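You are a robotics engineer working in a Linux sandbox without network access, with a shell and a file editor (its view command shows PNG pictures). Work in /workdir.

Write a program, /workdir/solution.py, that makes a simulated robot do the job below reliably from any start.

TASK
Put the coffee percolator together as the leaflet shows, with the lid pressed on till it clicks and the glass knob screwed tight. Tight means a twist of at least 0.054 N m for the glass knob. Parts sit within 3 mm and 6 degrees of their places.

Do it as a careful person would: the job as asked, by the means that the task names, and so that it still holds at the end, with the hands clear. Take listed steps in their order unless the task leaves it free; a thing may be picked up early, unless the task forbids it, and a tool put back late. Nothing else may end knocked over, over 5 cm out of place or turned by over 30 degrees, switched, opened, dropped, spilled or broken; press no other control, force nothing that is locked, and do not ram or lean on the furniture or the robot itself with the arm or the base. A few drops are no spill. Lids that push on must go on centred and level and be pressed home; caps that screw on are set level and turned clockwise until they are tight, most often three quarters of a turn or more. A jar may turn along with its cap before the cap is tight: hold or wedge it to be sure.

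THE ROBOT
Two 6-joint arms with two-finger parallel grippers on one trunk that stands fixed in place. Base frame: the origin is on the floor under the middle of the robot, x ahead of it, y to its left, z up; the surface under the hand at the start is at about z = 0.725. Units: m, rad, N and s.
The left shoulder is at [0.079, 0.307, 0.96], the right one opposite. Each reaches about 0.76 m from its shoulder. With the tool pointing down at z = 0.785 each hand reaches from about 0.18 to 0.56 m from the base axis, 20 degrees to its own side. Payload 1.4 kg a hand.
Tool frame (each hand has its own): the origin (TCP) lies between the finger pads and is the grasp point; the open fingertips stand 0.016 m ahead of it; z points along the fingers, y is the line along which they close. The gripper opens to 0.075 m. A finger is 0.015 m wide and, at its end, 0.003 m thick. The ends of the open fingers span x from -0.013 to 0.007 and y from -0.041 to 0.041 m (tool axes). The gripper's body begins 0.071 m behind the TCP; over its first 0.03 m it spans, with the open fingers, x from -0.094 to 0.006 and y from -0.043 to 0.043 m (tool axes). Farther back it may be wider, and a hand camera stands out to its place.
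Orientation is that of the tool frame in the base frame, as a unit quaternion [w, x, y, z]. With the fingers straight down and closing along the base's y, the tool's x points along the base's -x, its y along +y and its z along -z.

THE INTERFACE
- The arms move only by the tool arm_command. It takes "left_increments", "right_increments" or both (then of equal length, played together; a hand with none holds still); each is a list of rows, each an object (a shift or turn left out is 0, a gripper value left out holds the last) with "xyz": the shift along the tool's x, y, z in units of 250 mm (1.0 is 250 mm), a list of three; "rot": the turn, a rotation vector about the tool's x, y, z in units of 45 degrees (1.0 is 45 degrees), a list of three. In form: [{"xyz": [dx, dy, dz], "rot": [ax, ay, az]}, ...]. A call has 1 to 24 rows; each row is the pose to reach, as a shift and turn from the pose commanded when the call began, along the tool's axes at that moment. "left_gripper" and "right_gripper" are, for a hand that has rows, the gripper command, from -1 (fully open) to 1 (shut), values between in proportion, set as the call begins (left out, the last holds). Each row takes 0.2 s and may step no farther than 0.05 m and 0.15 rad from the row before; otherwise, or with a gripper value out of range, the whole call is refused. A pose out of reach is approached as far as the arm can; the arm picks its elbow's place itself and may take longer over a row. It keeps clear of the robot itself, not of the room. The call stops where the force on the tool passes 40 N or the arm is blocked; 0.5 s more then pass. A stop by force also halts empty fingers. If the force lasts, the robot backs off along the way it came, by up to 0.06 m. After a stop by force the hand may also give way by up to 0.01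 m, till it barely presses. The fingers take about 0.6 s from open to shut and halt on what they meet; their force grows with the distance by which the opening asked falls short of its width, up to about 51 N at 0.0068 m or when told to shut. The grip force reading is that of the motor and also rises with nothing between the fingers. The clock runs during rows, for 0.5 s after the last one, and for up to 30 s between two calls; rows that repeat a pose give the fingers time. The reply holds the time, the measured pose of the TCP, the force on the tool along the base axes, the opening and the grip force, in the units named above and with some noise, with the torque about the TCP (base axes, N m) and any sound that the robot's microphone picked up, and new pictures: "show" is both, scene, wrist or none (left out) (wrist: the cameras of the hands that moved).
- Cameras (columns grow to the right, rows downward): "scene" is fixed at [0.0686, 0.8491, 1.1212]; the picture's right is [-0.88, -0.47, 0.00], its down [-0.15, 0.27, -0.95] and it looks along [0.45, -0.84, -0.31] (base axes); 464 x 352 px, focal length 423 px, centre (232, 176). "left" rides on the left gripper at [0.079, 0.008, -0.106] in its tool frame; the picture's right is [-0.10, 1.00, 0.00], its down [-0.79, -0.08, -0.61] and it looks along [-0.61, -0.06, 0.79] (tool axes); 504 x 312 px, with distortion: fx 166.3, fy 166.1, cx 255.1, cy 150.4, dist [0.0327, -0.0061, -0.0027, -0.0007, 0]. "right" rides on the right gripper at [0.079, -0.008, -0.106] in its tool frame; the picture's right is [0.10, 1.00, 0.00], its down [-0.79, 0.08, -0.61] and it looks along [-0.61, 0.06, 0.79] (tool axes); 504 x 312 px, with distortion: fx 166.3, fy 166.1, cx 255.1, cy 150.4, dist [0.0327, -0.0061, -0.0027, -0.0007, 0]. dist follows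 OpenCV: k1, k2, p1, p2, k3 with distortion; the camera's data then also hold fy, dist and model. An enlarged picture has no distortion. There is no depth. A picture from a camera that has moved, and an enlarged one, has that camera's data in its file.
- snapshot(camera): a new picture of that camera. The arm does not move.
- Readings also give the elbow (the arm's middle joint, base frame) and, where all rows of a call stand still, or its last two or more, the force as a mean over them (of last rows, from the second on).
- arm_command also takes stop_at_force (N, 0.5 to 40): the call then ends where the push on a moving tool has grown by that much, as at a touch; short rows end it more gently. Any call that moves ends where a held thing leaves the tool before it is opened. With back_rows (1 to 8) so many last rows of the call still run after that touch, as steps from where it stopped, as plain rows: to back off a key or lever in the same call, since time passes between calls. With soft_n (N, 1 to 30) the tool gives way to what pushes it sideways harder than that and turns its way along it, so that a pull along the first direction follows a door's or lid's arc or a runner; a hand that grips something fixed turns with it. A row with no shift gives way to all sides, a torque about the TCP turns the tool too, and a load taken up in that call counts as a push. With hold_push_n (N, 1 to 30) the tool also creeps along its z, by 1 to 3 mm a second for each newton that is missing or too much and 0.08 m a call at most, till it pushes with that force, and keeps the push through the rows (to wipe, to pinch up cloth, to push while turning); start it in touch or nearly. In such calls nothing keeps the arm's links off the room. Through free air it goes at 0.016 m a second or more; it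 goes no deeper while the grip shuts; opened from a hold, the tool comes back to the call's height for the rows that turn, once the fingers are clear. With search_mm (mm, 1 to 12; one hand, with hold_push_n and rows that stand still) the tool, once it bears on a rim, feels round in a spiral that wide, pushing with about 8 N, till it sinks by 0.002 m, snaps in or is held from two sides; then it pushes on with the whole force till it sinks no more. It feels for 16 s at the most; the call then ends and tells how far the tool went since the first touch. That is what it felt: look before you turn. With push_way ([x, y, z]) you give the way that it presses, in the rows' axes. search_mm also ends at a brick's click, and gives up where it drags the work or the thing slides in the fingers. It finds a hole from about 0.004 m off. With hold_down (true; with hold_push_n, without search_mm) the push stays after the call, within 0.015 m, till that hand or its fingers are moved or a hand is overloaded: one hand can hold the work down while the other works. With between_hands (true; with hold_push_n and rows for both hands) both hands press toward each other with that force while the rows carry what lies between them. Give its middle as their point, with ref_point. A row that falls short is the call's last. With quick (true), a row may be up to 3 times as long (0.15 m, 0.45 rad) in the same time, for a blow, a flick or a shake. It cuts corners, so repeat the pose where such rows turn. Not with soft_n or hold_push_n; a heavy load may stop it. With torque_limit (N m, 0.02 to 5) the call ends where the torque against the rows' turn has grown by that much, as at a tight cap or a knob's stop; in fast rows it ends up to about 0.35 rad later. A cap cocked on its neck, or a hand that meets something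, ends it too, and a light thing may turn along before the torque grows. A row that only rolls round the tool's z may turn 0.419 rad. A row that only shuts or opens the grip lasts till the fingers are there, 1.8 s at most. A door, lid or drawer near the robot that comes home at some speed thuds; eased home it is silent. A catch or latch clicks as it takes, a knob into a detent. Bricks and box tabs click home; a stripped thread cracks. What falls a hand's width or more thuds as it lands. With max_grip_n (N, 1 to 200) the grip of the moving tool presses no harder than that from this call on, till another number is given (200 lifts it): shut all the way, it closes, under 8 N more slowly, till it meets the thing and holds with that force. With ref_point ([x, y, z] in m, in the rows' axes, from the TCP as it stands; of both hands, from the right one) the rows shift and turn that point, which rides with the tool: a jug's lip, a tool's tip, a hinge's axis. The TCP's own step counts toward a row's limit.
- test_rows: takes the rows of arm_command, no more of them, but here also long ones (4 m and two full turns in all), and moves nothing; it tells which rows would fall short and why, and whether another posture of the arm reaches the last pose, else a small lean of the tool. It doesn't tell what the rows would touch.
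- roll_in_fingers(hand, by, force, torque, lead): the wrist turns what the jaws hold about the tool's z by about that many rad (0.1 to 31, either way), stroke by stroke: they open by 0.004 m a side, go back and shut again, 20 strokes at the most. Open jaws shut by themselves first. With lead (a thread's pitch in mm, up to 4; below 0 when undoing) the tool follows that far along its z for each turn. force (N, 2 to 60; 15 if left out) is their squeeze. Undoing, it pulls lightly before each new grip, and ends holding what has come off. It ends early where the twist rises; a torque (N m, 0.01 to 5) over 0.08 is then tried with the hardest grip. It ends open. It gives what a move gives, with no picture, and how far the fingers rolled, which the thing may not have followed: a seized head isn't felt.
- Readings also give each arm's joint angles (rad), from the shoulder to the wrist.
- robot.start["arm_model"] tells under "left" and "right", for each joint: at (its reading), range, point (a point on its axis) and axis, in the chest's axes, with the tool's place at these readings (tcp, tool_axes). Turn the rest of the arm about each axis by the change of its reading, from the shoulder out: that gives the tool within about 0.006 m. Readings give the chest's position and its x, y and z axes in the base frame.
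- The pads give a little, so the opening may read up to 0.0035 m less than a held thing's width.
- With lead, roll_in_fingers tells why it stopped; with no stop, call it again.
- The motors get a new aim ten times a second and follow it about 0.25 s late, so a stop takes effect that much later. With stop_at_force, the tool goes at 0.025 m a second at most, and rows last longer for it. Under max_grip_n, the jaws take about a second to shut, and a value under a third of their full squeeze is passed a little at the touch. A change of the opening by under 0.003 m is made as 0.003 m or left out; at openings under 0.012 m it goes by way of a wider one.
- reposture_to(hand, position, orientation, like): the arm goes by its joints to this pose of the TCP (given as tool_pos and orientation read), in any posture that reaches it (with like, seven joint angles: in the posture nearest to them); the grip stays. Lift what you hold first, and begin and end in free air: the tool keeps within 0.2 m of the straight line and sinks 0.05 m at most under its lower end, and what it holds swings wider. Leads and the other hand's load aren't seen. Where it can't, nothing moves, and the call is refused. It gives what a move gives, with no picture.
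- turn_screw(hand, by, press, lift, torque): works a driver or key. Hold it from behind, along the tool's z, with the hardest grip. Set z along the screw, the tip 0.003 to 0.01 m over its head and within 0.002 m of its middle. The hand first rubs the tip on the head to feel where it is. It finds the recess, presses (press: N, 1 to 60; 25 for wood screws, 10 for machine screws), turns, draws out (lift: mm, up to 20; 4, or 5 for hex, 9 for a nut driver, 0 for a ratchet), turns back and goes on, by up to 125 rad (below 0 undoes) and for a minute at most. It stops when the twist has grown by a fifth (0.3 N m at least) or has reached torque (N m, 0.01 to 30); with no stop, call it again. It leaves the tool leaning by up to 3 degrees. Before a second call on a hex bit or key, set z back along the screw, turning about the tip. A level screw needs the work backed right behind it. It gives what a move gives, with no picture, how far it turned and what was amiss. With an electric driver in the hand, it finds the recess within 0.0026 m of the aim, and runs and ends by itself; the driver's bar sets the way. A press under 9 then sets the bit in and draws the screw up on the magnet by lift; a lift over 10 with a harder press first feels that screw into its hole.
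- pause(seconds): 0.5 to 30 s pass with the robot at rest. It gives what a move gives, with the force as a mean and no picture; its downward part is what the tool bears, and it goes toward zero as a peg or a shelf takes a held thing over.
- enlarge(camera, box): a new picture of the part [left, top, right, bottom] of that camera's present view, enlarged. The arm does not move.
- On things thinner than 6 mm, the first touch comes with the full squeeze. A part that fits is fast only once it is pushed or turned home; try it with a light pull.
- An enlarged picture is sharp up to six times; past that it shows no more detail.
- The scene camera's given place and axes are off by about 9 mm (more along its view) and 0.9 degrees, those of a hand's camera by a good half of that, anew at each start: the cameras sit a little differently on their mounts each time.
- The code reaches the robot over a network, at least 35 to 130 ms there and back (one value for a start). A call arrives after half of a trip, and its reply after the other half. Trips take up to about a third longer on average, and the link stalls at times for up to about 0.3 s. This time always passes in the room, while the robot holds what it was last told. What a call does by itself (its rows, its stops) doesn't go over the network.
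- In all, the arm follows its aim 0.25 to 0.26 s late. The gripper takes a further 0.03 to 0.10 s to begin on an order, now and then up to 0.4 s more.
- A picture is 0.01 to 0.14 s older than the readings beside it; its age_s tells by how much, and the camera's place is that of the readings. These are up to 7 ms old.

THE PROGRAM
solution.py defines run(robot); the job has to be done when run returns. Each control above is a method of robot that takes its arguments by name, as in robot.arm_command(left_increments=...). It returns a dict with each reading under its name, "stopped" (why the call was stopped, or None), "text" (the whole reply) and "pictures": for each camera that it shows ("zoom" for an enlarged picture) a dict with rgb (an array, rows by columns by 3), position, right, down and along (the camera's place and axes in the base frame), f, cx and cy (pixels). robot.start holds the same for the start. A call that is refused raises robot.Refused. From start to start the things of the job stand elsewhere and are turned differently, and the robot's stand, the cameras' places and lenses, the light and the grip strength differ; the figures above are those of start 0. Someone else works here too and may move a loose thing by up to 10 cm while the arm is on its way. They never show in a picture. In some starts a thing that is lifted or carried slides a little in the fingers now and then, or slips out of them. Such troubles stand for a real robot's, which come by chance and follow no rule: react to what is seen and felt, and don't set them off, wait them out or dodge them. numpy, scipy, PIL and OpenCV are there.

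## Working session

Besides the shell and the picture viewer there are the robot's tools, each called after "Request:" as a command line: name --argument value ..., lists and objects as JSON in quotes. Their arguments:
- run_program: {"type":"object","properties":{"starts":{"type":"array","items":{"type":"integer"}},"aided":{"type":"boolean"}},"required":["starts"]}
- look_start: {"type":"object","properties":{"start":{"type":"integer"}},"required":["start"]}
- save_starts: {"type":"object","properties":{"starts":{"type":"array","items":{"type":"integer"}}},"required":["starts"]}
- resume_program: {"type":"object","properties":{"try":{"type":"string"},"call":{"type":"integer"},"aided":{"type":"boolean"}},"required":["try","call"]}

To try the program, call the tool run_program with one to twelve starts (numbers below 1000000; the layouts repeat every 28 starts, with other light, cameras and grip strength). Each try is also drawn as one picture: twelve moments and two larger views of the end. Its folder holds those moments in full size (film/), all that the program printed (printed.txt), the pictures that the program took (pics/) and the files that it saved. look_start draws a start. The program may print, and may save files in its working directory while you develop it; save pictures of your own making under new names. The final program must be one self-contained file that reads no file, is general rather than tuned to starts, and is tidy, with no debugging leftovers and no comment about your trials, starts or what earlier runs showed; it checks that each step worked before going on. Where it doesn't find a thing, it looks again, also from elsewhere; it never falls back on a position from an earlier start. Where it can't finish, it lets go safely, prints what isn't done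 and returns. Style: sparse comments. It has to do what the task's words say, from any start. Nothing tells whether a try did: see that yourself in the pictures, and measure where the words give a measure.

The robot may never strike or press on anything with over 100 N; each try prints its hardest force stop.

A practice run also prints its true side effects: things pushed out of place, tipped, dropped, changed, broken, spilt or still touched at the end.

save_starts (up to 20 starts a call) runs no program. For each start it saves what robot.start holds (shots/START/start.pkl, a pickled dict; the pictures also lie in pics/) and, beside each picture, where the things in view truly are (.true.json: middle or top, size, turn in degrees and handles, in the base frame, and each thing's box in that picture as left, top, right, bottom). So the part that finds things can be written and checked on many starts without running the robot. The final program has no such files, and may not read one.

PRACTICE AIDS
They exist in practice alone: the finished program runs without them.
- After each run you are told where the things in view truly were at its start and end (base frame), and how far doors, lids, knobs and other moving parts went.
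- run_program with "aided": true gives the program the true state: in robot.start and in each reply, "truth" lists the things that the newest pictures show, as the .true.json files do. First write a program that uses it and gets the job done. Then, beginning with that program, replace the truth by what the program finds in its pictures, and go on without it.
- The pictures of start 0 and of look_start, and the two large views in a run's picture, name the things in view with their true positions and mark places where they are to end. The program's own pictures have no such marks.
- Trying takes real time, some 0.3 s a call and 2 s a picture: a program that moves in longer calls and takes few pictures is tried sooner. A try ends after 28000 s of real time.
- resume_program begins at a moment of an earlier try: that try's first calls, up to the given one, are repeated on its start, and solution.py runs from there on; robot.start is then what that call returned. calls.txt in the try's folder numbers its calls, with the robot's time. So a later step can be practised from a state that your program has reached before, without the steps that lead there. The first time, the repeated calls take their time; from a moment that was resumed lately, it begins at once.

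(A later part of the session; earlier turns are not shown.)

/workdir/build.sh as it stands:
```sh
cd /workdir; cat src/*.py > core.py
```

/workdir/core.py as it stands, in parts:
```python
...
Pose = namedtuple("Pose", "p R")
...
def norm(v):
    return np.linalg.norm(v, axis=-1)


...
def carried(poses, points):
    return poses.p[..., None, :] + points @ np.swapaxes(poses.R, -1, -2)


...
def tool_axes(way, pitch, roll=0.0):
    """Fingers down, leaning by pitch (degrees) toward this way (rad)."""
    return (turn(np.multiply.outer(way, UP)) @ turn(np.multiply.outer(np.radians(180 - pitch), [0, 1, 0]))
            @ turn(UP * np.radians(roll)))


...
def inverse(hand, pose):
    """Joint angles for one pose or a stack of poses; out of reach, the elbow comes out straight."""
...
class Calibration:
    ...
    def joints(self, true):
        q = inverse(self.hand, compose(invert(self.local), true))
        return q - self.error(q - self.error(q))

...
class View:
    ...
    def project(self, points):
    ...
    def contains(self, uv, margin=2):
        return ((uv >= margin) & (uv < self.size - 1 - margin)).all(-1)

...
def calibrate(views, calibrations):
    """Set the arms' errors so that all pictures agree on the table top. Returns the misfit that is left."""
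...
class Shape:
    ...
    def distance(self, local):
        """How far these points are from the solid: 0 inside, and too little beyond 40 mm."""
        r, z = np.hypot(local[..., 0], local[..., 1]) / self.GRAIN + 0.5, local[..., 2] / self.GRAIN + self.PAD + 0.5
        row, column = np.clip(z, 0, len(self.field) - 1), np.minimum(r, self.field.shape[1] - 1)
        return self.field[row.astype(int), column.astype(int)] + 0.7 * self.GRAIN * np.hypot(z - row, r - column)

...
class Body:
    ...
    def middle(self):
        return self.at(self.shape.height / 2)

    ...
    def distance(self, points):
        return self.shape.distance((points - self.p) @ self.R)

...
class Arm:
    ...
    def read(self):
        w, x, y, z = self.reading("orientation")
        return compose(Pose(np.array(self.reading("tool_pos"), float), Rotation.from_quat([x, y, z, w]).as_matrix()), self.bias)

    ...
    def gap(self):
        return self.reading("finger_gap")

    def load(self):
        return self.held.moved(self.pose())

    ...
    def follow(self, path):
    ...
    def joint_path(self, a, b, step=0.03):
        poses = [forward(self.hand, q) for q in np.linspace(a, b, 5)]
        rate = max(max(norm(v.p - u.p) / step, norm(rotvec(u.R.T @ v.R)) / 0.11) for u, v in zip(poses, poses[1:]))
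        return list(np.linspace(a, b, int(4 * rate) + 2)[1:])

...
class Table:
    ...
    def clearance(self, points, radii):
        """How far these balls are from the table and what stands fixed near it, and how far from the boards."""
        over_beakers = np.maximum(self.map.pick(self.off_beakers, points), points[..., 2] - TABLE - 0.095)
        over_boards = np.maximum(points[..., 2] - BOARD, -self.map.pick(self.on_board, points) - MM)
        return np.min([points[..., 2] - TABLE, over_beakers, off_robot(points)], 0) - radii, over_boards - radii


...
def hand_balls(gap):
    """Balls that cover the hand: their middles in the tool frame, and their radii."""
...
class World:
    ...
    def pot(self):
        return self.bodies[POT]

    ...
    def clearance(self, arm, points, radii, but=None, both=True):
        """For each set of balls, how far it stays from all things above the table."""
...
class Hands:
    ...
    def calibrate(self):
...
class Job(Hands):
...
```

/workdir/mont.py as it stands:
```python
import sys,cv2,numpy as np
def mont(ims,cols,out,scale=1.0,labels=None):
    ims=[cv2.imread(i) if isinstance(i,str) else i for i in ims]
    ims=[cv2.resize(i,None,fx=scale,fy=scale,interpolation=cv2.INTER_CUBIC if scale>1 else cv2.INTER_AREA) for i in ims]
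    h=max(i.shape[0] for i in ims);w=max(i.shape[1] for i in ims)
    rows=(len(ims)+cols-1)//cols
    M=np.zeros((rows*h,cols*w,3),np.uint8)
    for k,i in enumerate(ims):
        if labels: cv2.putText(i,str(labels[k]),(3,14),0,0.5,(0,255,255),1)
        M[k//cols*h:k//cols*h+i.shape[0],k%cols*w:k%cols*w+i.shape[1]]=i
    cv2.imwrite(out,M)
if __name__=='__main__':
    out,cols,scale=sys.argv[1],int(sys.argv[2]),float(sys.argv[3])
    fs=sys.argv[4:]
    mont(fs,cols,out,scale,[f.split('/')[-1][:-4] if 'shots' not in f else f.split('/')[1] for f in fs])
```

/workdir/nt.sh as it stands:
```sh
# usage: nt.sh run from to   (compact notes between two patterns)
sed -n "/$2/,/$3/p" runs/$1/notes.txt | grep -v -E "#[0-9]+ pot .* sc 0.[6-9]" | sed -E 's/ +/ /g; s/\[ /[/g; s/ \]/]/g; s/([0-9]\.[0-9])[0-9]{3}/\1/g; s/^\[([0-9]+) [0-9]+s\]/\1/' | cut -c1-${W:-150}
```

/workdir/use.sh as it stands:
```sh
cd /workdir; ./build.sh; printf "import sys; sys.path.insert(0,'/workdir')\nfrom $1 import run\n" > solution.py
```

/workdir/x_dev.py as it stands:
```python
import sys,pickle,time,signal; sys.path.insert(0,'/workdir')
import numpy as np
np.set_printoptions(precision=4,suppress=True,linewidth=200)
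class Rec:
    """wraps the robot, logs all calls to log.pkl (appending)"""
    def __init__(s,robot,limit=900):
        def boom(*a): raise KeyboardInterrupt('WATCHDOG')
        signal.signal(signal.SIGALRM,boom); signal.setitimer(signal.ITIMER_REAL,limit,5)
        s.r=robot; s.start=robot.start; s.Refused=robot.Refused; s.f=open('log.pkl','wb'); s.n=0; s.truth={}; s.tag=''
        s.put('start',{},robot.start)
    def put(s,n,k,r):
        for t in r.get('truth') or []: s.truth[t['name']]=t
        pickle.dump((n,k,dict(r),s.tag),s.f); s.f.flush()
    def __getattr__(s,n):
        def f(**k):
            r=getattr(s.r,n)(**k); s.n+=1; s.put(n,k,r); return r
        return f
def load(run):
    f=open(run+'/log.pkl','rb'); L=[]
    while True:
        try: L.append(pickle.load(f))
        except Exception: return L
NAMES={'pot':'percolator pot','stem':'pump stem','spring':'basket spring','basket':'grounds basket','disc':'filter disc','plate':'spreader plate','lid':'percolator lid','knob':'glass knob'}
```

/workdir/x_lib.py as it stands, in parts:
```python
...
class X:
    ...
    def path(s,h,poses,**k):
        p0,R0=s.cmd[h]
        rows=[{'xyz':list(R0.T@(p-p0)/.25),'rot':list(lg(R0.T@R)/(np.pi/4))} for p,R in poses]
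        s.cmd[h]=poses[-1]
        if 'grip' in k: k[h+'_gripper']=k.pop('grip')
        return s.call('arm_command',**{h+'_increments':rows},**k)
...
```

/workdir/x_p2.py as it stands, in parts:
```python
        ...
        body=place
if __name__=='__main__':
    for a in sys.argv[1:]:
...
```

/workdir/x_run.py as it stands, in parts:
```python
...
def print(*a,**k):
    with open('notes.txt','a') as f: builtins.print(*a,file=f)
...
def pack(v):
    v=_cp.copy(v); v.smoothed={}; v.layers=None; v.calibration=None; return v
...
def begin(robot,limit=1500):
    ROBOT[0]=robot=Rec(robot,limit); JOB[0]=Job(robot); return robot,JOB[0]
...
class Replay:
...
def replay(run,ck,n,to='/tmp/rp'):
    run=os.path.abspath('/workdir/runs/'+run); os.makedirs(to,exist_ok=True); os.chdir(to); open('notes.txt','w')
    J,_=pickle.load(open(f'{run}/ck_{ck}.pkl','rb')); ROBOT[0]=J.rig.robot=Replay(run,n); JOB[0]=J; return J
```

```bash
cd /workdir; awk 'NR%6==1' /tmp/mem.log | head -14; W=150 ./nt.sh 027_start38 "===== spring" "XXXX" | head -90
```

```text
13:39:55 Mem: 3984 390 3328 13 510 3594 0.25 0.11 0.29 2/128 7944 1
13:45:55 Mem: 3984 2466 1183 13 580 1518 2.46 2.31 1.20 5/159 8054 17
13:51:56 Mem: 3984 2479 998 13 758 1505 1.68 1.78 1.31 3/159 8098 17
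13:57:56 Mem: 3984 2197 1199 13 844 1787 0.95 1.30 1.25 4/158 8152 15
14:03:56 Mem: 3984 2199 1307 13 736 1785 0.58 0.92 1.10 3/156 8195 15
14:09:56 Mem: 3984 915 2733 13 594 3068 0.16 0.53 0.87 3/140 8267 7
14:15:56 Mem: 3984 634 3276 13 332 3349 0.10 0.25 0.62 1/132 8338 3
105 ===== spring
109 #22 examine right spring sc 0.24 d [2.1 -1.6 -2.2] da 90.2 tilt 90.2 [0.21 0.24]
112 #23 examine right spring sc 0.24 d [2.1 -1.6 -2.2] da 90.2 tilt 90.2 [0.21 0.24]
112 TROUBLE the spring is not where it was seen
142 #24 stock pot [0.489 0.145] stem [0.489 0.145] basket [0.326 0.308] lid [0.392 -0.062] disc [0.476 -0.192] plate [0.49 0.392] knob [0.386 -0.164] 
146 #25 examine left spring sc 0.26 d [-2.7 34.6 -0.4] da 90.0 tilt 90.0 [0.17 0.26]
149 #26 examine left spring sc 0.26 d [-2.7 34.6 -0.4] da 90.0 tilt 90.0 [0.1 0.23]
153 #27 examine right spring sc 0.25 d [5.2 2.2 -0.4] da 89.7 tilt 89.7 [0.19 0.25]
156 #28 examine right spring sc 0.26 d [-0.3 11.7 1.5] da 89.9 tilt 89.9 [0.2 0.26]
156 TROUBLE the spring is not where it was seen
186 #29 stock pot [0.49 0.142] stem [0.49 0.143] basket [0.326 0.31] lid [0.392 -0.062] disc [0.478 -0.19] plate [0.49 0.39] knob [0.39 -0.166] spring
193 #34 seated spring sc 0.38 d [-0.2 -0.7 -1.9] da 1.1 tilt 1.1
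197 #35 examine left spring sc 0.33 d [6.6 26.2 -0.6] da 88.7 tilt 88.7 [0.14 0.33]
200 #36 examine left spring sc 0.33 d [6.6 26.2 -0.6] da 88.7 tilt 88.7 [0.15 0.32]
203 #37 examine left spring sc 0.40 d [18.1 6.7 -0.2] da 90.7 tilt 90.7 [0.4 0.4]
206 #38 examine left spring sc 0.76 d [21.2 11.5 0.6] da 89.7 tilt 89.7 [0. 0.76]
206 offset [0. 2. 0.] 4.3003
206 TROUBLE no grip on the spring
236 #39 stock pot [0.487 0.145] stem [0.487 0.145] basket [0.326 0.308] lid [0.392 -0.062] disc [0.476 -0.192] plate [0.49 0.392] knob [0.386 -0.17] s
240 #40 examine right spring sc 0.24 d [3.1 -3.6 -1.3] da 90.3 tilt 90.3 [0.2 0.24]
243 #41 examine right spring sc 0.27 d [2.2 7. 0.3] da 89.5 tilt 89.5 [0.18 0.27]
247 #42 examine left spring sc 0.60 d [25.3 20.1 -0.2] da 89.9 tilt 89.9 [0.29 0.6]
250 #43 examine left spring sc 0.60 d [25.3 20.1 -0.2] da 89.9 tilt 89.9 [0.09 0.27]
250 offset [0. 0. 0.] 6.3003
254 #44 examine left spring sc 0.22 d [26. 1.4 -1.] da 90.0 tilt 90.0 [0.07 0.22]
257 #45 examine left spring sc 0.22 d [26. 1.4 -1.] da 90.0 tilt 90.0 [0.19 0.21]
260 #46 examine left spring sc 0.06 d [21. -16.8 -0.4] da 89.9 tilt 89.9 [0.05 0.06]
264 #47 examine left spring sc 0.07 d [23.2 -3.7 2.9] da 90.2 tilt 90.2 [0.04 0.07]
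264 TROUBLE no grip on the spring
294 #48 stock pot [0.489 0.144] stem [0.489 0.145] basket [0.326 0.308] lid [0.392 -0.062] disc [0.476 -0.192] plate [0.49 0.392] knob [0.388 -0.172] 
301 #53 seated spring sc 0.29 d [-0.1 -0.3 29.7] da 2.4 tilt 2.4
305 #54 examine left spring sc 0.23 d [30.7 6. -0.5] da 90.0 tilt 90.0 [0.08 0.23]
308 #55 examine left spring sc 0.26 d [39.4 0.6 -6.] da 90.1 tilt 90.1 [0.13 0.26]
312 #56 examine right spring sc 0.36 d [19.3 -5.5 -0.4] da 89.5 tilt 89.5 [0.2 0.36]
315 #57 examine right spring sc 0.36 d [19.3 -5.5 -0.4] da 89.5 tilt 89.5 [0.15 0.33]
319 #58 examine left spring sc 0.19 d [23.7 -17.4 0.3] da 89.8 tilt 89.8 [0.12 0.19]
322 #59 examine left spring sc 0.39 d [33.1 -12.1 0.2] da 90.0 tilt 90.0 [0.26 0.39]
322 TROUBLE the spring is not where it was seen
352 #60 stock pot [0.49 0.143] stem [0.49 0.143] basket [0.328 0.31] lid [0.392 -0.062] disc [0.476 -0.19] plate [0.49 0.39] knob [0.388 -0.166] sprin
356 #61 examine left spring sc 0.30 d [-14.3 -20.6 -1.] da 89.5 tilt 89.5 [0.15 0.3]
359 #62 examine left spring sc 0.30 d [-14.3 -20.6 -1.] da 89.5 tilt 89.5 [0.16 0.3]
362 #63 examine left spring sc 0.49 d [12.5 19.2 0.7] da 89.1 tilt 89.1 [0.13 0.49]
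365 #64 examine left spring sc 0.49 d [12.5 19.2 0.7] da 89.1 tilt 89.1 [0.17 0.3]
365 TROUBLE the spring is not where it was seen
Traceback (most recent call last):
 File "/workdir/x_full.py", line 4, in run
 try: J.assemble(); builtins.print('done')
 ~~~~~~~~~~^^
 File "/workdir/core.py", line 1925, in assemble
 self.persist(self.install, shape)
 ~~~~~~~~~~~~^^^^^^^^^^^^^^^^^^^^^
 File "/workdir/core.py", line 1919, in persist
 raise last
 File "/workdir/core.py", line 1915, in persist
 return step(*arguments, attempt)
 File "/workdir/core.py", line 1824, in install
 self.fetch(shape, 1 + attempt)
 ~~~~~~~~~~^^^^^^^^^^^^^^^^^^^^
 File "/workdir/core.py", line 1609, in fetch
 body = self.inspect(shape, count)
 File "/workdir/core.py", line 1506, in inspect
 raise Trouble(f"the {shape.name} is not where it was seen")
core.Trouble: the spring is not where it was seen
```

```bash
cd /workdir && grep -E "stock|calibration|align" runs/027_start38/notes.txt | cut -c1-260; ls runs/027_start38/ov | grep stock; cd runs/027_start38/ov && python3 /workdir/mont.py /workdir/v/m.png 2 1.0 $(ls *stock* | head -2)
```

```text
[38 66s] calibration 1 0.0016
[38 66s] align [2. 0.]
[38 67s] align [2. 0.]
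[38 156s] #1 stock pot [0.489 0.143] basket [0.326 0.308] lid [ 0.392 -0.062] disc [ 0.476 -0.19 ] plate [0.49 0.39] stem [0.351 0.442] knob [ 0.386 -0.168] spring [ 0.578 -0.172]
[142 356s] #24 stock pot [0.489 0.145] stem [0.489 0.145] basket [0.326 0.308] lid [ 0.392 -0.062] disc [ 0.476 -0.192] plate [0.49  0.392] knob [ 0.386 -0.164] spring [0.336 0.5  ]
[186 439s] #29 stock pot [0.49  0.142] stem [0.49  0.143] basket [0.326 0.31 ] lid [ 0.392 -0.062] disc [ 0.478 -0.19 ] plate [0.49 0.39] knob [ 0.39  -0.166] spring [0.312 0.406]
[236 563s] #39 stock pot [0.487 0.145] stem [0.487 0.145] basket [0.326 0.308] lid [ 0.392 -0.062] disc [ 0.476 -0.192] plate [0.49  0.392] knob [ 0.386 -0.17 ] spring [ 0.578 -0.172]
[294 704s] #48 stock pot [0.489 0.144] stem [0.489 0.145] basket [0.326 0.308] lid [ 0.392 -0.062] disc [ 0.476 -0.192] plate [0.49  0.392] knob [ 0.388 -0.172] spring [0.338 0.502]
[352 818s] #60 stock pot [0.49  0.143] stem [0.49  0.143] basket [0.328 0.31 ] lid [ 0.392 -0.062] disc [ 0.476 -0.19 ] plate [0.49 0.39] knob [ 0.388 -0.166] spring [0.31  0.404]
001_stock.jpg
024_stock.jpg
029_stock.jpg
039_stock.jpg
048_stock.jpg
060_stock.jpg
```

View /workdir/v/m.png

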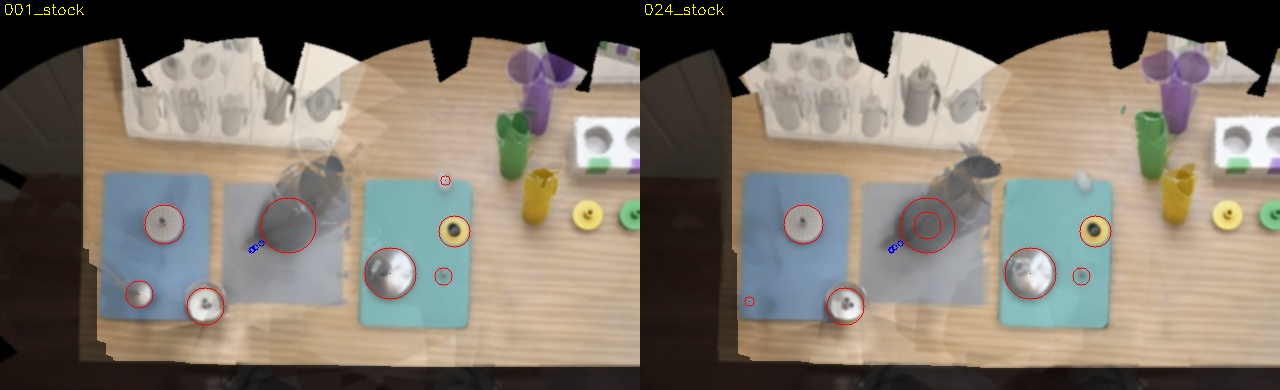

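```bash
cd /workdir && export OMP_NUM_THREADS=1 && ls runs | tr '\n' ' ' | tail -c 900; du -sh runs; df -h /workdir | tail -1; cat > x_l1.py <<'E'
from x_run import *
import sys
def survey(run):
    f=f'/tmp/sv_{run}.pkl'
    if os.path.exists(f): return
    os.makedirs('/tmp/rp',exist_ok=True); os.chdir('/tmp/rp')
    R=Replay('/workdir/runs/'+run,0); ROBOT[0]=R
    for t in R.start.get('truth') or []: R.truth[t['name']]=t
    J=Job(R); JOB[0]=J; got=[]
    J.take_stock=lambda views: got.append(views)
    core.note=lambda *a:None
    J.calibrate()
    pickle.dump(([pack(v) for v in got[0]],R.truth),open(f,'wb'))
if __name__=='__main__':
    for run in sys.argv[1:]:
        try: survey(run)
        except BaseException as e: builtins.print(run,repr(e)[:80])
E
R=$(ls runs | grep -E '^02[1-57]_'); A=$(echo "$R" | awk 'NR%2==0'); B=$(echo "$R" | awk 'NR%2==1'); timeout 550 python3 x_l1.py $A & timeout 550 python3 x_l1.py $B; wait; ls /tmp/sv_* | wc -l
```

```text
start0 006_start2 007_start1 007_start11 007_start12 007_start13 007_start28 007_start3 007_start30 007_start4 007_start6 007_start7 007_start8 007_start9 008_start6 008_start9 009_start29 009_start31 009_start33 009_start40 010_start5 010_start9 011_start5 011_start9 012_start5 012_start9 013_start5 013_start9 014_start5 014_start9 015_start5 015_start9 016_start5 017_start0 017_start12 017_start2 017_start5 017_start6 017_start9 018_start2 019_start2 019_start5 019_start7 019_start9 020_start7 020_start9 021_start7 022_start2 022_start5 022_start8 022_start9 023_start0 023_start1 023_start11 023_start12 023_start3 023_start4 023_start6 024_start0 024_start11 024_start2 024_start3 024_start8 024_start9 025_start0 025_start11 025_start2 025_start28 025_start3 025_start31 026_start2 026_start3 027_start28 027_start29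 027_start32 027_start34 027_start35 027_start38 027_start39 027_start40 9.7G	runs
/dev/vda        252G   13G   69G  16% /
021_start7 KeyError('left')
31
```

```bash
cd /workdir && for s in 29 34 40; do echo "== $s"; W=140 ./nt.sh 027_start$s "calibration" "XXXX" | grep -B7 TROUBLE | cut -c1-190; done
```

```text
== 29
45 #3 examine left stem sc 0.79 d [1. 2.4 -3.9] da 2.8 tilt 96.8 [0.22 0.79]
45 offset [0. 0. 0.] -112.0
45 plan left 4 140 (array([0.384, 0.246, 0.757]), array([-0. , -0.99, -0.14]))
49 #4 sight left stem sc 0.63 d [0.3 -1.6 -1.4] da 1.6 tilt 98.4
51 #5 sight left stem sc 0.77 d [-1.3 -1.5 0.6] da 1.4 tilt 99.2
56 gripped 45.9 [-0.9 -0.0 -0.2]
58 #6 held left stem sc 0.89 d [2.6 0.1 1.] da 0.6 tilt 99.0
60 TROUBLE stopped in row 7 (left hand): the held thing left the tool; the commanded pose is now the measured one
== 34
258 #109 held left spring sc 0.64 d [-0.7 0.3 -0.3] da 0.1 tilt 0.3
258 #110 stem stem sc 0.78 d [0.2 0.7 0.] da 0.3 tilt 0.6
258 entered 146.8 [0.4 -1.9] 0.3
260 #111 held left spring sc 0.65 d [0. 0. 0.2] da 0.0 tilt 0.2
262 #112 held left spring sc 0.65 d [0.1 0. 0.] da 0.0 tilt 0.2
266 #117 held left spring sc 0.66 d [0.5 0.1 0.2] da 0.1 tilt 0.1
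266 #118 stem stem sc 0.69 d [0.1 -0.1 -0.2] da 0.2 tilt 0.7
266 TROUBLE the spring does not go in
--
326 #130 examine right spring sc 0.35 d [4.1 32.3 0.3] da 90.0 tilt 90.0 [0.29 0.35]
329 #131 examine right spring sc 0.53 d [10. 38. 2.1] da 5.5 tilt 5.5 [0.53 0.4]
329 plan left 0 -45 (array([0.352, 0.16 , 0.725]), array([0., 0., 1.]))
334 #132 sight left spring sc 0.68 d [4.9 -6.2 -5.4] da 1.8 tilt 87.7
336 press 2 None [0.342 0.1 0.7] [-1.4, -0.7, 3.2] None
336 felt -0.9
339 #133 sight left spring sc 0.60 d [0.5 2.2 -2.4] da 2.2 tilt 87.6
340 TROUBLE stopped in row 4 (left hand): the force on the tool passed its limit at 49 N (the readings are from after the stop); the command
--
384 #141 examine left spring sc 0.67 d [5.8 -2.4 -2.4] da 89.5 tilt 89.5 [0.3 0.67]
384 offset [-2. 6. 0.] -23.5
384 plan left 0 -50 (array([0.384, -0.112, 0.733]), array([0., 0., 1.]))
388 #142 sight left spring sc 0.76 d [-7.5 4.1 -1.2] da 1.7 tilt 88.8
390 press 2 None [0.3 0.1 0.7] [-1.5, 0.1, 4.4] None
390 felt -2.2
393 #143 sight left spring sc 0.72 d [2.9 -0.7 -1.2] da 2.4 tilt 87.0
394 TROUBLE stopped in row 4 (left hand): the force on the tool passed its limit at 45 N (the readings are from after the stop); the command
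== 40
 TRUTH lid [-0. -0.] [128. 161.] tilt 0 yaw 139.0 pot [0.427, 0.129, 0.792] 166.0 0
458 ===== knob
462 #151 examine right knob sc 0.66 d [-4.3 -4.7 -2.5] da 0.8 tilt 0.8 [0.66 0.42 0.33 0.4 0.52 0.39]
465 #152 examine right knob sc 0.68 d [-3.5 -5.7 -2.7] da 0.6 tilt 0.6 [0.68 0.4 0.41 0.52 0.39 0.48]
465 offset [0. 0. 0.] 94.01
465 plan right 0 15 (array([0.384, -0.016, 0.725]), array([0., 0., 1.]))
469 #153 sight right knob sc 0.22 d [-20.6 8.7 -4.6] da 1.6 tilt 1.6
469 TROUBLE the glass knob is not where it was seen
```

```bash
cd /workdir && W=130 ./nt.sh 027_start34 "===== spring" "===== basket" | grep -v -E "stem stem" | awk '$1<215 || ($1>255 && $1<500)' | cut -c1-125 | head -150
```

```text
108 ===== spring
112 #22 examine left spring sc 0.70 d [-3.6 -9.1 -0.6] da 89.3 tilt 89.3 [0.63 0.7]
115 #23 examine left spring sc 0.79 d [-5.6 -12.2 1.7] da 89.9 tilt 89.9 [0.59 0.79]
115 offset [6. 8. 0.] -14.0
115 plan right 0 -80 (array([0.375, -0.108, 0.74]), array([-0.87, -0.5 , 0.]))
121 #24 sight right spring sc 0.73 d [6. 4.5 -3.3] da 1.3 tilt 90.4
123 press 2 None [0.3 -0.1 0.7] [-2.7, -1.8, 5.6] None
123 felt 2.571
125 #25 sight right spring sc 0.80 d [0. 2.2 -1.7] da 3.2 tilt 89.7
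129 gripped 13.9 [0.5 0.3 0.5]
131 #26 held right spring sc 0.91 d [-0.2 -0.3 -0.3] da 4.0 tilt 93.7
133 #27 held right spring sc 0.90 d [-0.3 -0. 0.1] da 0.0 tilt 90.0
135 press 2 None [0.3 -0.1 0.7] [0.5, -0.1, 5.3] None
136 press 2 None [0.364 -0.1 0.7] [0.2, 0.5, 3.5] None
136 put down [-0.9 -0.8 1.5]
143 #28 examine left spring sc 0.63 d [3.2 -5.3 -1.5] da 98.5 tilt 9.1 [0.63 0.56]
146 #29 examine left spring sc 0.63 d [3.2 -5.3 -1.5] da 98.5 tilt 9.1 [0.61 0.64]
146 offset [-6. 6. 0.] 14.0
146 plan left 0 20 None
149 #30 sight left spring sc 0.54 d [-4.9 -5.2 -5.6] da 2.1 tilt 2.1
151 press 2 None [0.3 -0.1 0.7] [-2.0, 1.5, 3.9] None
152 press 2 None [0.3 -0.1 0.7] [-2.1, 3.2, 2.9] None
152 felt -4.5
155 #31 sight left spring sc 0.55 d [2.6 -2.3 1.2] da 1.6 tilt 1.6
162 gripped 15.1 [-1.1 -0.4 -0.6]
164 #32 held left spring sc 0.46 d [5.7 -0.7 -0.8] da 40.6 tilt 40.6
171 #37 held left spring sc 0.71 d [2.8 0.1 1.2] da 0.6 tilt 2.7
179 #41 held left spring sc 0.54 d [0. 0.3 0.3] da 0.1 tilt 0.6
179 aim [-0.5 0.2] -0.4 0.5
182 blocked 145.8 [3.9 -3.3 7.2] [-0.4, -0.4, 3.6]
185 #45 held left spring sc 0.60 d [-0.2 0.3 0.2] da 0.1 tilt 0.6
185 entered 146.6 [-0.8 -0.1] 0.5
187 #47 held left spring sc 0.69 d [0.2 -0.2 -1.3] da 0.1 tilt 1.0
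189 #48 held left spring sc 0.62 d [0.1 -0. 0.1] da 0.0 tilt 1.0
193 #53 held left spring sc 0.60 d [0.1 0.1 1.2] da 0.0 tilt 1.0
196 #57 held left spring sc 0.54 d [-0. -0.1 -0.1] da 0.0 tilt 0.5
196 aim [-0.5 0.6] -0.2 0.5
200 #61 held left spring sc 0.56 d [0.2 -0. -0.4] da 0.1 tilt 0.1
200 aim [-0.1 0.4] -0.3 0.125
203 blocked 145.432 [4.516 -2.4 6.7] [0.0, -0.6, 4.4]
206 #65 held left spring sc 0.61 d [-0.4 0.1 0.7] da 0.1 tilt 0.6
206 entered 146.6 [1.1 -0.5] 0.562
208 #67 held left spring sc 0.67 d [0.1 -0.1 -1.4] da 0.1 tilt 0.3
210 #68 held left spring sc 0.76 d [0.2 -0.1 -2.3] da 2.0 tilt 1.7
214 #73 held left spring sc 0.54 d [0.7 -0. 0.1] da 0.1 tilt 1.7
258 #109 held left spring sc 0.64 d [-0.7 0.3 -0.3] da 0.1 tilt 0.3
258 entered 146.8 [0.4 -1.9] 0.3
260 #111 held left spring sc 0.65 d [0. 0. 0.2] da 0.0 tilt 0.2
262 #112 held left spring sc 0.65 d [0.1 0. 0.] da 0.0 tilt 0.2
266 #117 held left spring sc 0.66 d [0.5 0.1 0.2] da 0.1 tilt 0.1
266 TROUBLE the spring does not go in
268 #119 held left spring sc 0.62 d [0.1 0.1 -0.5] da 0.0 tilt 0.1
270 #120 held left spring sc 0.61 d [-0. -0. 0.2] da 0.0 tilt 0.1
274 #121 held left spring sc 0.59 d [0. -0.2 -0.1] da 0.0 tilt 89.7
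277 press 2 None [0.3 0.1 0.7] [0.1, 1.4, 3.0] None
278 press 2 None [0.3 0.1 0.7] [-0.4, 1.1, 4.7] None
278 put down [-3.9 -0.7 -1.6]
308 #122 stock pot [0.422 0.038] stem [0.423 0.038] basket [0.318 0.288] lid [0.358 -0.276] disc [0.548 -0.314] plate [0.602 
315 #127 seated spring sc 0.30 d [-0.2 0.3 -2.5] da 2.0 tilt 2.0
319 #128 examine left spring sc 0.66 d [6.2 -3.1 -2.9] da 7.5 tilt 7.5 [0.66 0.57]
322 #129 examine left spring sc 0.65 d [7.6 -2.8 -1.3] da 89.2 tilt 89.2 [0.47 0.65]
322 offset [-4. 10. 0.] -21.5
326 #130 examine right spring sc 0.35 d [4.1 32.3 0.3] da 90.0 tilt 90.0 [0.29 0.35]
329 #131 examine right spring sc 0.53 d [10. 38. 2.1] da 5.5 tilt 5.5 [0.53 0.4]
329 plan left 0 -45 (array([0.352, 0.16 , 0.725]), array([0., 0., 1.]))
334 #132 sight left spring sc 0.68 d [4.9 -6.2 -5.4] da 1.8 tilt 87.7
336 press 2 None [0.342 0.1 0.7] [-1.4, -0.7, 3.2] None
336 felt -0.9
339 #133 sight left spring sc 0.60 d [0.5 2.2 -2.4] da 2.2 tilt 87.6
340 TROUBLE stopped in row 4 (left hand): the force on the tool passed its limit at 49 N (the readings are from after the sto
370 #134 stock pot [0.423 0.034] stem [0.424 0.034] basket [0.32 0.286] lid [0.358 -0.276] disc [0.548 -0.314] plate [0.602 0
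377 #139 seated spring sc 0.28 d [-0.3 0.3 -2.6] da 1.4 tilt 1.4
381 #140 examine left spring sc 0.62 d [4.4 -3.3 -2.6] da 3.7 tilt 3.7 [0.62 0.6]
384 #141 examine left spring sc 0.67 d [5.8 -2.4 -2.4] da 89.5 tilt 89.5 [0.3 0.67]
384 offset [-2. 6. 0.] -23.5
384 plan left 0 -50 (array([0.384, -0.112, 0.733]), array([0., 0., 1.]))
388 #142 sight left spring sc 0.76 d [-7.5 4.1 -1.2] da 1.7 tilt 88.8
390 press 2 None [0.3 0.1 0.7] [-1.5, 0.1, 4.4] None
390 felt -2.2
393 #143 sight left spring sc 0.72 d [2.9 -0.7 -1.2] da 2.4 tilt 87.0
394 TROUBLE stopped in row 4 (left hand): the force on the tool passed its limit at 45 N (the readings are from after the sto
424 #144 stock pot [0.423 0.039] stem [0.423 0.039] basket [0.318 0.288] lid [0.358 -0.276] disc [0.548 -0.314] plate [0.602 
428 #145 examine left spring sc 0.59 d [6. -3.1 -2.9] da 3.8 tilt 3.8 [0.59 0.54]
431 #146 examine left spring sc 0.67 d [7.8 -1.5 -1.7] da 89.7 tilt 89.7 [0.55 0.67]
431 offset [-4. 8. 0.] -22.002
435 #147 examine right spring sc 0.44 d [20. -20.1 -0.4] da 90.3 tilt 90.3 [0.3 0.44]
438 #148 examine right spring sc 0.46 d [24.8 -25.2 -2.] da 89.2 tilt 89.2 [0.21 0.46]
438 offset [0. 0. 0.] -76.31
441 #149 examine right spring sc 0.28 d [13. -9.8 1.8] da 90.3 tilt 90.3 [0.23 0.28]
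444 #150 examine right spring sc 0.34 d [15.4 -9.6 0.6] da 90.3 tilt 90.3 [0.2 0.34]
447 #151 examine right spring sc 0.53 d [21.4 20.8 -1.2] da 2.2 tilt 2.2 [0.53 0.48]
450 #152 examine right spring sc 0.56 d [15.6 13.2 3.1] da 4.4 tilt 4.4 [0.56 0.47]
450 offset [0. 0. 0.] -230.0
450 plan left 0 -55 (array([0.432, -0.112, 0.733]), array([0., 0., 1.]))
455 #153 sight left spring sc 0.72 d [9.5 -7.8 -8.2] da 3.3 tilt 89.8
457 press 2 None [0.3 0.1 0.7] [0.8, -0.3, 3.3] None
457 felt -1.0
459 #154 sight left spring sc 0.79 d [1.1 -0.6 -0.3] da 1.5 tilt 89.5
462 gripped 13.9 [-1.0 0.5 -0.2]
464 #155 held left spring sc 0.80 d [-0. 0.3 0.1] da 0.1 tilt 89.4
467 #156 held left spring sc 0.81 d [0. 0.2 2.] da 3.0 tilt 12.3
469 press 2 None [0.429 -0.1 0.756] [-2.2, 0.1, 4.9] None
470 press 2 None [0.43 -0.1 0.7] [-2.7, 3.1, 4.4] None
470 put down [2.0 1.1 1.3]
477 #157 examine right spring sc 0.80 d [-6.9 8.9 1.7] da 1.2 tilt 1.2 [0.8 0.65]
480 #158 examine right spring sc 0.80 d [-6.9 8.9 1.7] da 1.2 tilt 1.2 [0.76 0.71]
480 offset [-2. -2. 0.] 10.001
480 plan left 0 20 None
486 #159 sight left spring sc 0.75 d [2.4 -7.4 -2.1] da 1.8 tilt 1.8
488 press 2 None [0.4 -0.0 0.7] [0.2, -0.2, 4.7] None
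489 press 2 None [0.4 -0.0 0.7] [0.5, 1.0, 4.5] None
489 felt -7.4
492 #160 sight left spring sc 0.81 d [3.6 -3. 3.1] da 1.8 tilt 1.8
495 gripped 14.5 [0.2 -0.066 0.2]
497 #161 held left spring sc 0.80 d [0.4 0.3 0.2] da 0.1 tilt 0.1
```

```bash
cd /workdir && cat x_show.py | head -20; python3 x_show.py 027_start34 338 341 | cut -c1-250; python3 x_show.py 027_start34 392 395 | cut -c1-250; cd runs/027_start34/ov && python3 /workdir/mont.py /workdir/v/m.png 4 0.62 028a* 029a* 030a* 031a* 032a* 037a* 037b* 041b* 045a* 045b* 132a* 133a*
```

```text
from x_dev import *
import sys
def show(run,a,b):
  L=load(run)
  for i in range(a,min(b,len(L))):
    n,k,r,t=L[i]; h='left' if 'left_increments' in k else 'right'
    if n=='arm_command': print(i,h,len(k[h+'_increments']),np.round(np.array(k[h+'_increments'][-1].get('xyz',[0]*3))*250,1),r.get(h+'_tool_pos'),r.get(h+'_ft_force'),r.get(h+'_finger_gap'),r.get(h+'_joint angles'),(r.get('stopped') or '')[:90],r.get('heard') or '')
if __name__=='__main__': show('runs/'+sys.argv[1],int(sys.argv[2]),int(sys.argv[3]))
338 left 1 [-5.   1.7  0.9] [0.3248, 0.1898, 0.7469] [1.2, -0.2, -1.0] 0.0287 [0.194, 0.375, 0.0, 2.665, -0.393, 1.059, -0.684]  
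340 left 4 [ 8.5  4.  12.3] [0.3267, 0.1889, 0.7389] [-1.3, 1.8, 2.9] 0.0284 [0.164, 0.436, 0.0, 2.642, -0.41, 0.998, -0.707] stopped in row 4 (left hand): the force on the tool passed its limit at 49 N (the readings 
392 left 1 [-4.5  1.1 -1.4] [0.3255, 0.191, 0.7485] [2.0, -0.3, -1.2] 0.0296 [0.23, 0.351, 0.0, 2.634, -0.312, 1.143, -0.63]  
394 left 4 [ 3.4  1.4 14.9] [0.3265, 0.1885, 0.7401] [-2.1, 1.2, 3.4] 0.0293 [0.244, 0.4, 0.0, 2.604, -0.305, 1.15, -0.639] stopped in row 4 (left hand): the force on the tool passed its limit at 45 N (the readings 
```

View /workdir/v/m.png

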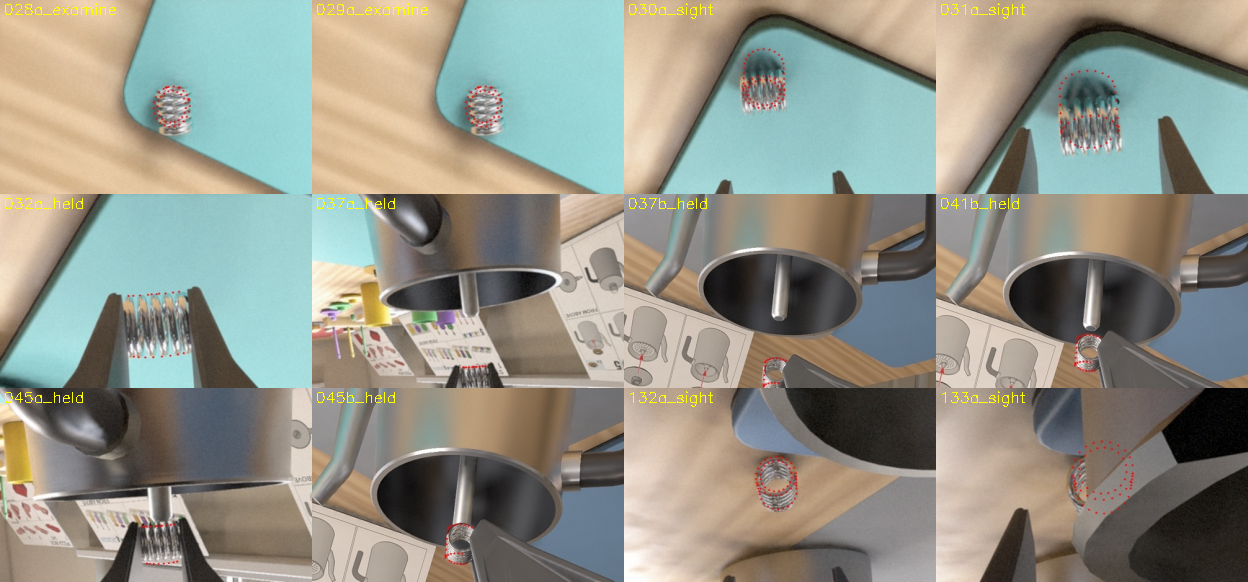

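```bash
cd /workdir && export OMP_NUM_THREADS=1; python3 x_show.py 027_start34 331 341 | cut -c1-170; python3 - <<'E'
from x_run import *
import builtins; P=builtins.print
for ck in ('T340','T394'):
    J,_=pickle.load(open(f'runs/027_start34/ck_{ck}.pkl','rb')); W=J.world; a=J.left
    pose=a.pose(); P('pose',pose.p,'z',pose.R[:,2],'x',pose.R[:,0],'local',a.calibration.local.p*1000)
    m,r=hand_balls(a.gap()); pts=carried(pose,m)
    P('table',np.array(W.table.clearance(pts,r)).min(1)*1000, 'at',m[np.array(W.table.clearance(pts,r)).argmin(1)])
    for s,b in W.bodies.items():
        d=b.distance(pts)-r; P('  ',s.name,b.middle.round(3),'%.1f'%(d.min()*1000),m[d.argmin()])
    f=W.fittings[:,:3]+W.pot.p; d=norm(pts[:,None]-f)-r[:,None]-.013; i,j=np.unravel_index(d.argmin(),d.shape); P('  fittings',d.min()*1000,m[i],j,'handle way',np.degrees(np.arctan2(W.fittings[0,1],W.fittings[0,0])))
L=load('runs/027_start34')
for i in (334,339,388,393):
    for t in L[i][2].get('truth') or []:
        if t['name'] in ('basket spring','percolator pot'): P(i,{k:t[k] for k in t if k not in('box',)})
E
```

```text
331 left 15 [   8.4 -164.2  198.9] [0.3197, 0.1984, 0.7816] [0.2, -0.1, 1.1] 0.0748 [0.143, 0.18, 0.0, 2.69, -0.225, 1.018, -0.695]  
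332 left 6 [0 0 0] [0.3197, 0.1979, 0.7813] [-0.5, 0.1, 0.4] 0.0287 [0.145, 0.18, 0.0, 2.695, -0.237, 1.018, -0.691]  
333 left 1 [2.3 2.6 1.1] [0.3202, 0.2002, 0.7784] [1.3, 0.3, -2.6] 0.0287 [0.141, 0.194, 0.0, 2.695, -0.25, 1.023, -0.702]  
335 left 8 [15.8  0.7 41.1] [0.329, 0.1863, 0.7368] [1.2, -0.2, -2.7] 0.0287 [0.199, 0.443, 0.0, 2.653, -0.456, 1.056, -0.667]  
336 left 20 [0 0 0] [0.3325, 0.1839, 0.7315] [-1.4, -0.7, 3.2] 0.0284 [0.197, 0.483, 0.0, 2.651, -0.513, 1.042, -0.668]  
337 left 2 [ -3.7  -3.2 -17.8] [0.3217, 0.193, 0.7451] [1.7, -1.5, -1.7] 0.0287 [0.183, 0.375, 0.0, 2.669, -0.38, 1.058, -0.691]  
338 left 1 [-5.   1.7  0.9] [0.3248, 0.1898, 0.7469] [1.2, -0.2, -1.0] 0.0287 [0.194, 0.375, 0.0, 2.665, -0.393, 1.059, -0.684]  
340 left 4 [ 8.5  4.  12.3] [0.3267, 0.1889, 0.7389] [-1.3, 1.8, 2.9] 0.0284 [0.164, 0.436, 0.0, 2.642, -0.41, 0.998, -0.707] stopped in row 4 (left hand): the force on t
pose [0.3361 0.1779 0.7488] z [ 0.304  -0.624  -0.7199] x [-0.3519  0.6286 -0.6935] local [ 1.0587 -1.8861  5.1091]
table [8.3022 5.4499] at [[0.0045 0.0157 0.0145]
 [0.0037 0.0164 0.007 ]]
   pot [0.426 0.026 0.792] 82.3 [-0.0721  0.0245 -0.052 ]
   pump stem [0.426 0.026 0.8  ] 109.1 [-0.01   0.016  0.012]
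   basket [0.318 0.288 0.753] 5.1 [ 0.097  0.    -0.128]
   lid [ 0.358 -0.276  0.75 ] 280.3 [-0.01  -0.016  0.012]
   filter disc [ 0.548 -0.314  0.738] 355.9 [-0.01  -0.016  0.012]
   spreader plate [0.602 0.234 0.734] 163.3 [0.0008 0.0157 0.0145]
   glass knob [ 0.646 -0.184  0.74 ] 320.3 [-0.01   0.016  0.012]
   spring [0.343 0.168 0.732] 5.0 [0.0045 0.0157 0.0145]
  fittings 62.79733909300958 [-0.0721 -0.0245 -0.052 ] 2 handle way 148.0
pose [0.3374 0.1773 0.7483] z [ 0.2992 -0.5227 -0.7983] x [-0.4076  0.6864 -0.6022] local [ 2.4381 -0.8449  3.9049]
table [7.3759 5.0588] at [[0.0045 0.0162 0.0145]
 [0.0037 0.0169 0.007 ]]
   pot [0.426 0.026 0.792] 74.6 [-0.0721 -0.0249 -0.052 ]
   pump stem [0.426 0.026 0.8  ] 108.7 [-0.01    0.0165  0.012 ]
   basket [0.32  0.286 0.753] 12.8 [ 0.097  0.    -0.128]
   lid [ 0.358 -0.276  0.75 ] 279.1 [-0.01   -0.0165  0.012 ]
   filter disc [ 0.548 -0.314  0.738] 354.3 [-0.01   -0.0165  0.012 ]
   spreader plate [0.602 0.234 0.734] 161.6 [-0.01    0.0165  0.012 ]
   glass knob [ 0.648 -0.184  0.74 ] 320.6 [-0.01    0.0165  0.012 ]
   spring [0.346 0.165 0.733] 6.3 [0.0045 0.0162 0.0145]
  fittings 49.94477879489034 [-0.0721 -0.0249 -0.052 ] 2 handle way 148.0
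334 {'name': 'percolator pot', 'centre': [0.419, 0.033, 0.792], 'size': [0.186, 0.105, 0.135], 'yaw': 149.0, 'tilt': 0, 'foot_top_z': [0.725, 0.86]}
334 {'name': 'basket spring', 'centre': [0.34, 0.166, 0.732], 'size': [0.016, 0.016, 0.016], 'yaw': -149.0, 'tilt': 90, 'foot_top_z': [0.722, 0.743]}
339 {'name': 'percolator pot', 'centre': [0.419, 0.033, 0.792], 'size': [0.186, 0.105, 0.135], 'yaw': 149.0, 'tilt': 0, 'foot_top_z': [0.725, 0.86]}
339 {'name': 'basket spring', 'centre': [0.34, 0.166, 0.732], 'size': [0.016, 0.016, 0.016], 'yaw': -149.0, 'tilt': 90, 'foot_top_z': [0.722, 0.743]}
388 {'name': 'percolator pot', 'centre': [0.419, 0.033, 0.792], 'size': [0.186, 0.105, 0.135], 'yaw': 149.0, 'tilt': 0, 'foot_top_z': [0.725, 0.86]}
388 {'name': 'basket spring', 'centre': [0.34, 0.166, 0.732], 'size': [0.016, 0.016, 0.016], 'yaw': -149.0, 'tilt': 90, 'foot_top_z': [0.722, 0.743]}
393 {'name': 'percolator pot', 'centre': [0.419, 0.033, 0.792], 'size': [0.186, 0.105, 0.135], 'yaw': 149.0, 'tilt': 0, 'foot_top_z': [0.725, 0.86]}
393 {'name': 'basket spring', 'centre': [0.34, 0.166, 0.732], 'size': [0.016, 0.016, 0.016], 'yaw': -149.0, 'tilt': 90, 'foot_top_z': [0.722, 0.743]}
```

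```bash
cd /workdir && export OMP_NUM_THREADS=1; cat x_side.py | head -30; python3 - <<'E'
from x_run import *
import builtins,glob; P=builtins.print
# hand-camera snapshots that show the other hand
out=[]
for run in ('027_start28','027_start35'):
    V,T=pickle.load(open(f'/tmp/sv_{run}.pkl','rb'))
    for i,v in enumerate(V):
        tool,gap=v.other_hand; c=tool.p+tool.R@np.array([.086,0,-.115]); uv=v.project(c)
        if v.contains(uv,30) and (c-v.p)@v.R[:,2]>0: P(run,i,uv,norm(c-v.p))
E
ls runs/027_start34/pics | head -3; ls runs/*/pics/*scene* 2>/dev/null | wc -l;  ls runs/*/pics/*scene* | grep -v 000_ | head -20
```

```text
from x_dev import *
import x_lib
def run(robot):
    robot=Rec(robot,100); S=robot.start['pictures']['scene']
    for n,l in NAMES.items():
        T=robot.truth[l]; P=np.array(T['centre']); u,v=x_lib.proj(S,P); s=max(T['size'][1:])*.65+.008
        s=max(30,s*S['f']/((P-S['position'])@S['along'])); a=s*464/352
        u=np.clip(u,a,464-a); v=np.clip(v,s,352-s); robot.tag=n
        robot.enlarge(camera='scene',box=[int(u-a),int(v-s),int(u+a),int(v+s)])
    signal.setitimer(signal.ITIMER_REAL,1,5); t=time.time()
    for k in range(10**9):
        if time.time()-t>10: print('no watchdog'); break
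000_left.json
000_left.png
000_right.json
166
```

```bash
cd /workdir && cat > x_cam.py <<'E'
from x_run import *
def run(robot):
    robot,J=begin(robot,200); a=J.left; S=robot.start['pictures']['scene']
    def proj(S,P):
        d=P-S['position']; return np.stack([d@S['right'],d@S['down']],-1)/(d@S['along'])[...,None]*S['f']+[S['cx'],S['cy']]
    for k,(pitch,roll) in enumerate(((0,0),(0,-85),(45,0),(0,85))):
        goal=Pose(np.array([.36,.36,.92]),tool_axes(.2,pitch,roll))
        p=a.joint_path(inverse('left',a.read()),a.calibration.joints(goal)); a.follow(p+p[-1:]*2)
        pose=a.pose(); u,v=proj(S,pose.p+pose.R@[0.01,0,-.11]); s=140; w=s*464/352
        u=np.clip(u,w,464-w); v=np.clip(v,s,352-s)
        z=robot.enlarge(camera='scene',box=[int(u-w),int(v-s),int(u+w),int(v+s)])['pictures']['zoom']
        u,v=proj(S,pose.p+pose.R@[0.07,0,-.115]); s=55; w=s*464/352
        u=np.clip(u,w,464-w); v=np.clip(v,s,352-s)
        z2=robot.enlarge(camera='scene',box=[int(u-w),int(v-s),int(u+w),int(v+s)])['pictures']['zoom']
        pickle.dump((z,z2,pose),open(f'cam{k}.pkl','wb'))
E
./use.sh x_cam
```

```text
(no output)
```

Request:
run_program --starts '[5]' --aided true

```text
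start 5: the program ran to its end; ended at 15 s after 12 calls; force stops 0; side effects: none; picture: runs/028_start5/film.png
truly, at the start (base frame, m): percolator pot middle [0.437, 0.166, 0.792], turned -78.0 degrees; pump stem middle [0.565, 0.361, 0.804], turned -49.0 degrees; basket spring middle [0.355, -0.017, 0.741], turned 16.0 degrees; grounds basket middle [0.42, 0.369, 0.753], turned -23.0 degrees; filter disc middle [0.457, -0.041, 0.738], turned -54.0 degrees; spreader plate middle [0.477, 0.485, 0.742], turned 143.0 degrees; percolator lid middle [0.602, -0.01, 0.749], turned 110.0 degrees; glass knob middle [0.568, -0.161, 0.748], turned -126.0 degrees; yellow beaker middle [0.585, -0.35, 0.769], turned -90.0 degrees; yellow beaker lid middle [0.575, -0.455, 0.735], turned -90.0 degrees; green beaker lid middle [0.575, -0.55, 0.735], turned -90.0 degrees; purple beaker lid middle [0.575, -0.645, 0.735], turned -90.0 degrees
truly, at the end (base frame, m): percolator pot middle [0.437, 0.166, 0.792], turned -78.0 degrees; pump stem middle [0.565, 0.361, 0.804], turned -49.0 degrees; basket spring middle [0.355, -0.017, 0.741], turned 16.0 degrees; grounds basket middle [0.42, 0.369, 0.753], turned -23.0 degrees; filter disc middle [0.457, -0.041, 0.738], turned -54.0 degrees; spreader plate middle [0.477, 0.485, 0.742], turned 143.0 degrees; percolator lid middle [0.602, -0.01, 0.749], turned 110.0 degrees; glass knob middle [0.568, -0.161, 0.748], turned -126.0 degrees; blue prep board middle [0.519, 0.438, 0.729], turned -91.0 degrees; yellow beaker middle [0.585, -0.35, 0.769], turned -90.0 degrees; yellow beaker lid middle [0.575, -0.455, 0.735], turned -90.0 degrees; green beaker lid middle [0.575, -0.55, 0.735], turned -90.0 degrees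; purple beaker lid middle [0.575, -0.645, 0.735], turned -90.0 degrees
```

```bash
cd /workdir && cat > x_cam2.py <<'E'
from x_run import *
def proj(S,P):
    d=P-S['position']; return np.stack([d@S['right'],d@S['down']],-1)/(d@S['along'])[...,None]*S['f']+[S['cx'],S['cy']], S['f']/(d@S['along'])
ims=[]
for k in range(4):
    z,z2,pose=pickle.load(open(f'runs/028_start5/cam{k}.pkl','rb'))
    im=(255*(z['rgb']/255.)**.6).astype(np.uint8)[...,::-1].copy(); im=cv2.resize(im,None,fx=1.5,fy=1.5,interpolation=cv2.INTER_CUBIC)
    m,r=hand_balls(.075); uv,s=proj(z,carried(pose,m))
    for a,b in zip(uv,s*r):
        if b>8 or b<2.2: cv2.circle(im,tuple((a*1.5).astype(int).tolist()),int(b*1.5),(0,0,255),1)
    uv,_=proj(z,carried(pose,np.array([[.079,.008,-.106]]))); cv2.circle(im,tuple((uv[0]*1.5).astype(int).tolist()),3,(0,255,0),-1)
    ims.append(im)
cv2.imwrite('v/m.png',np.vstack([np.hstack(ims[:2]),np.hstack(ims[2:])]))
E
python3 x_cam2.py
```

```text
(no output)
```

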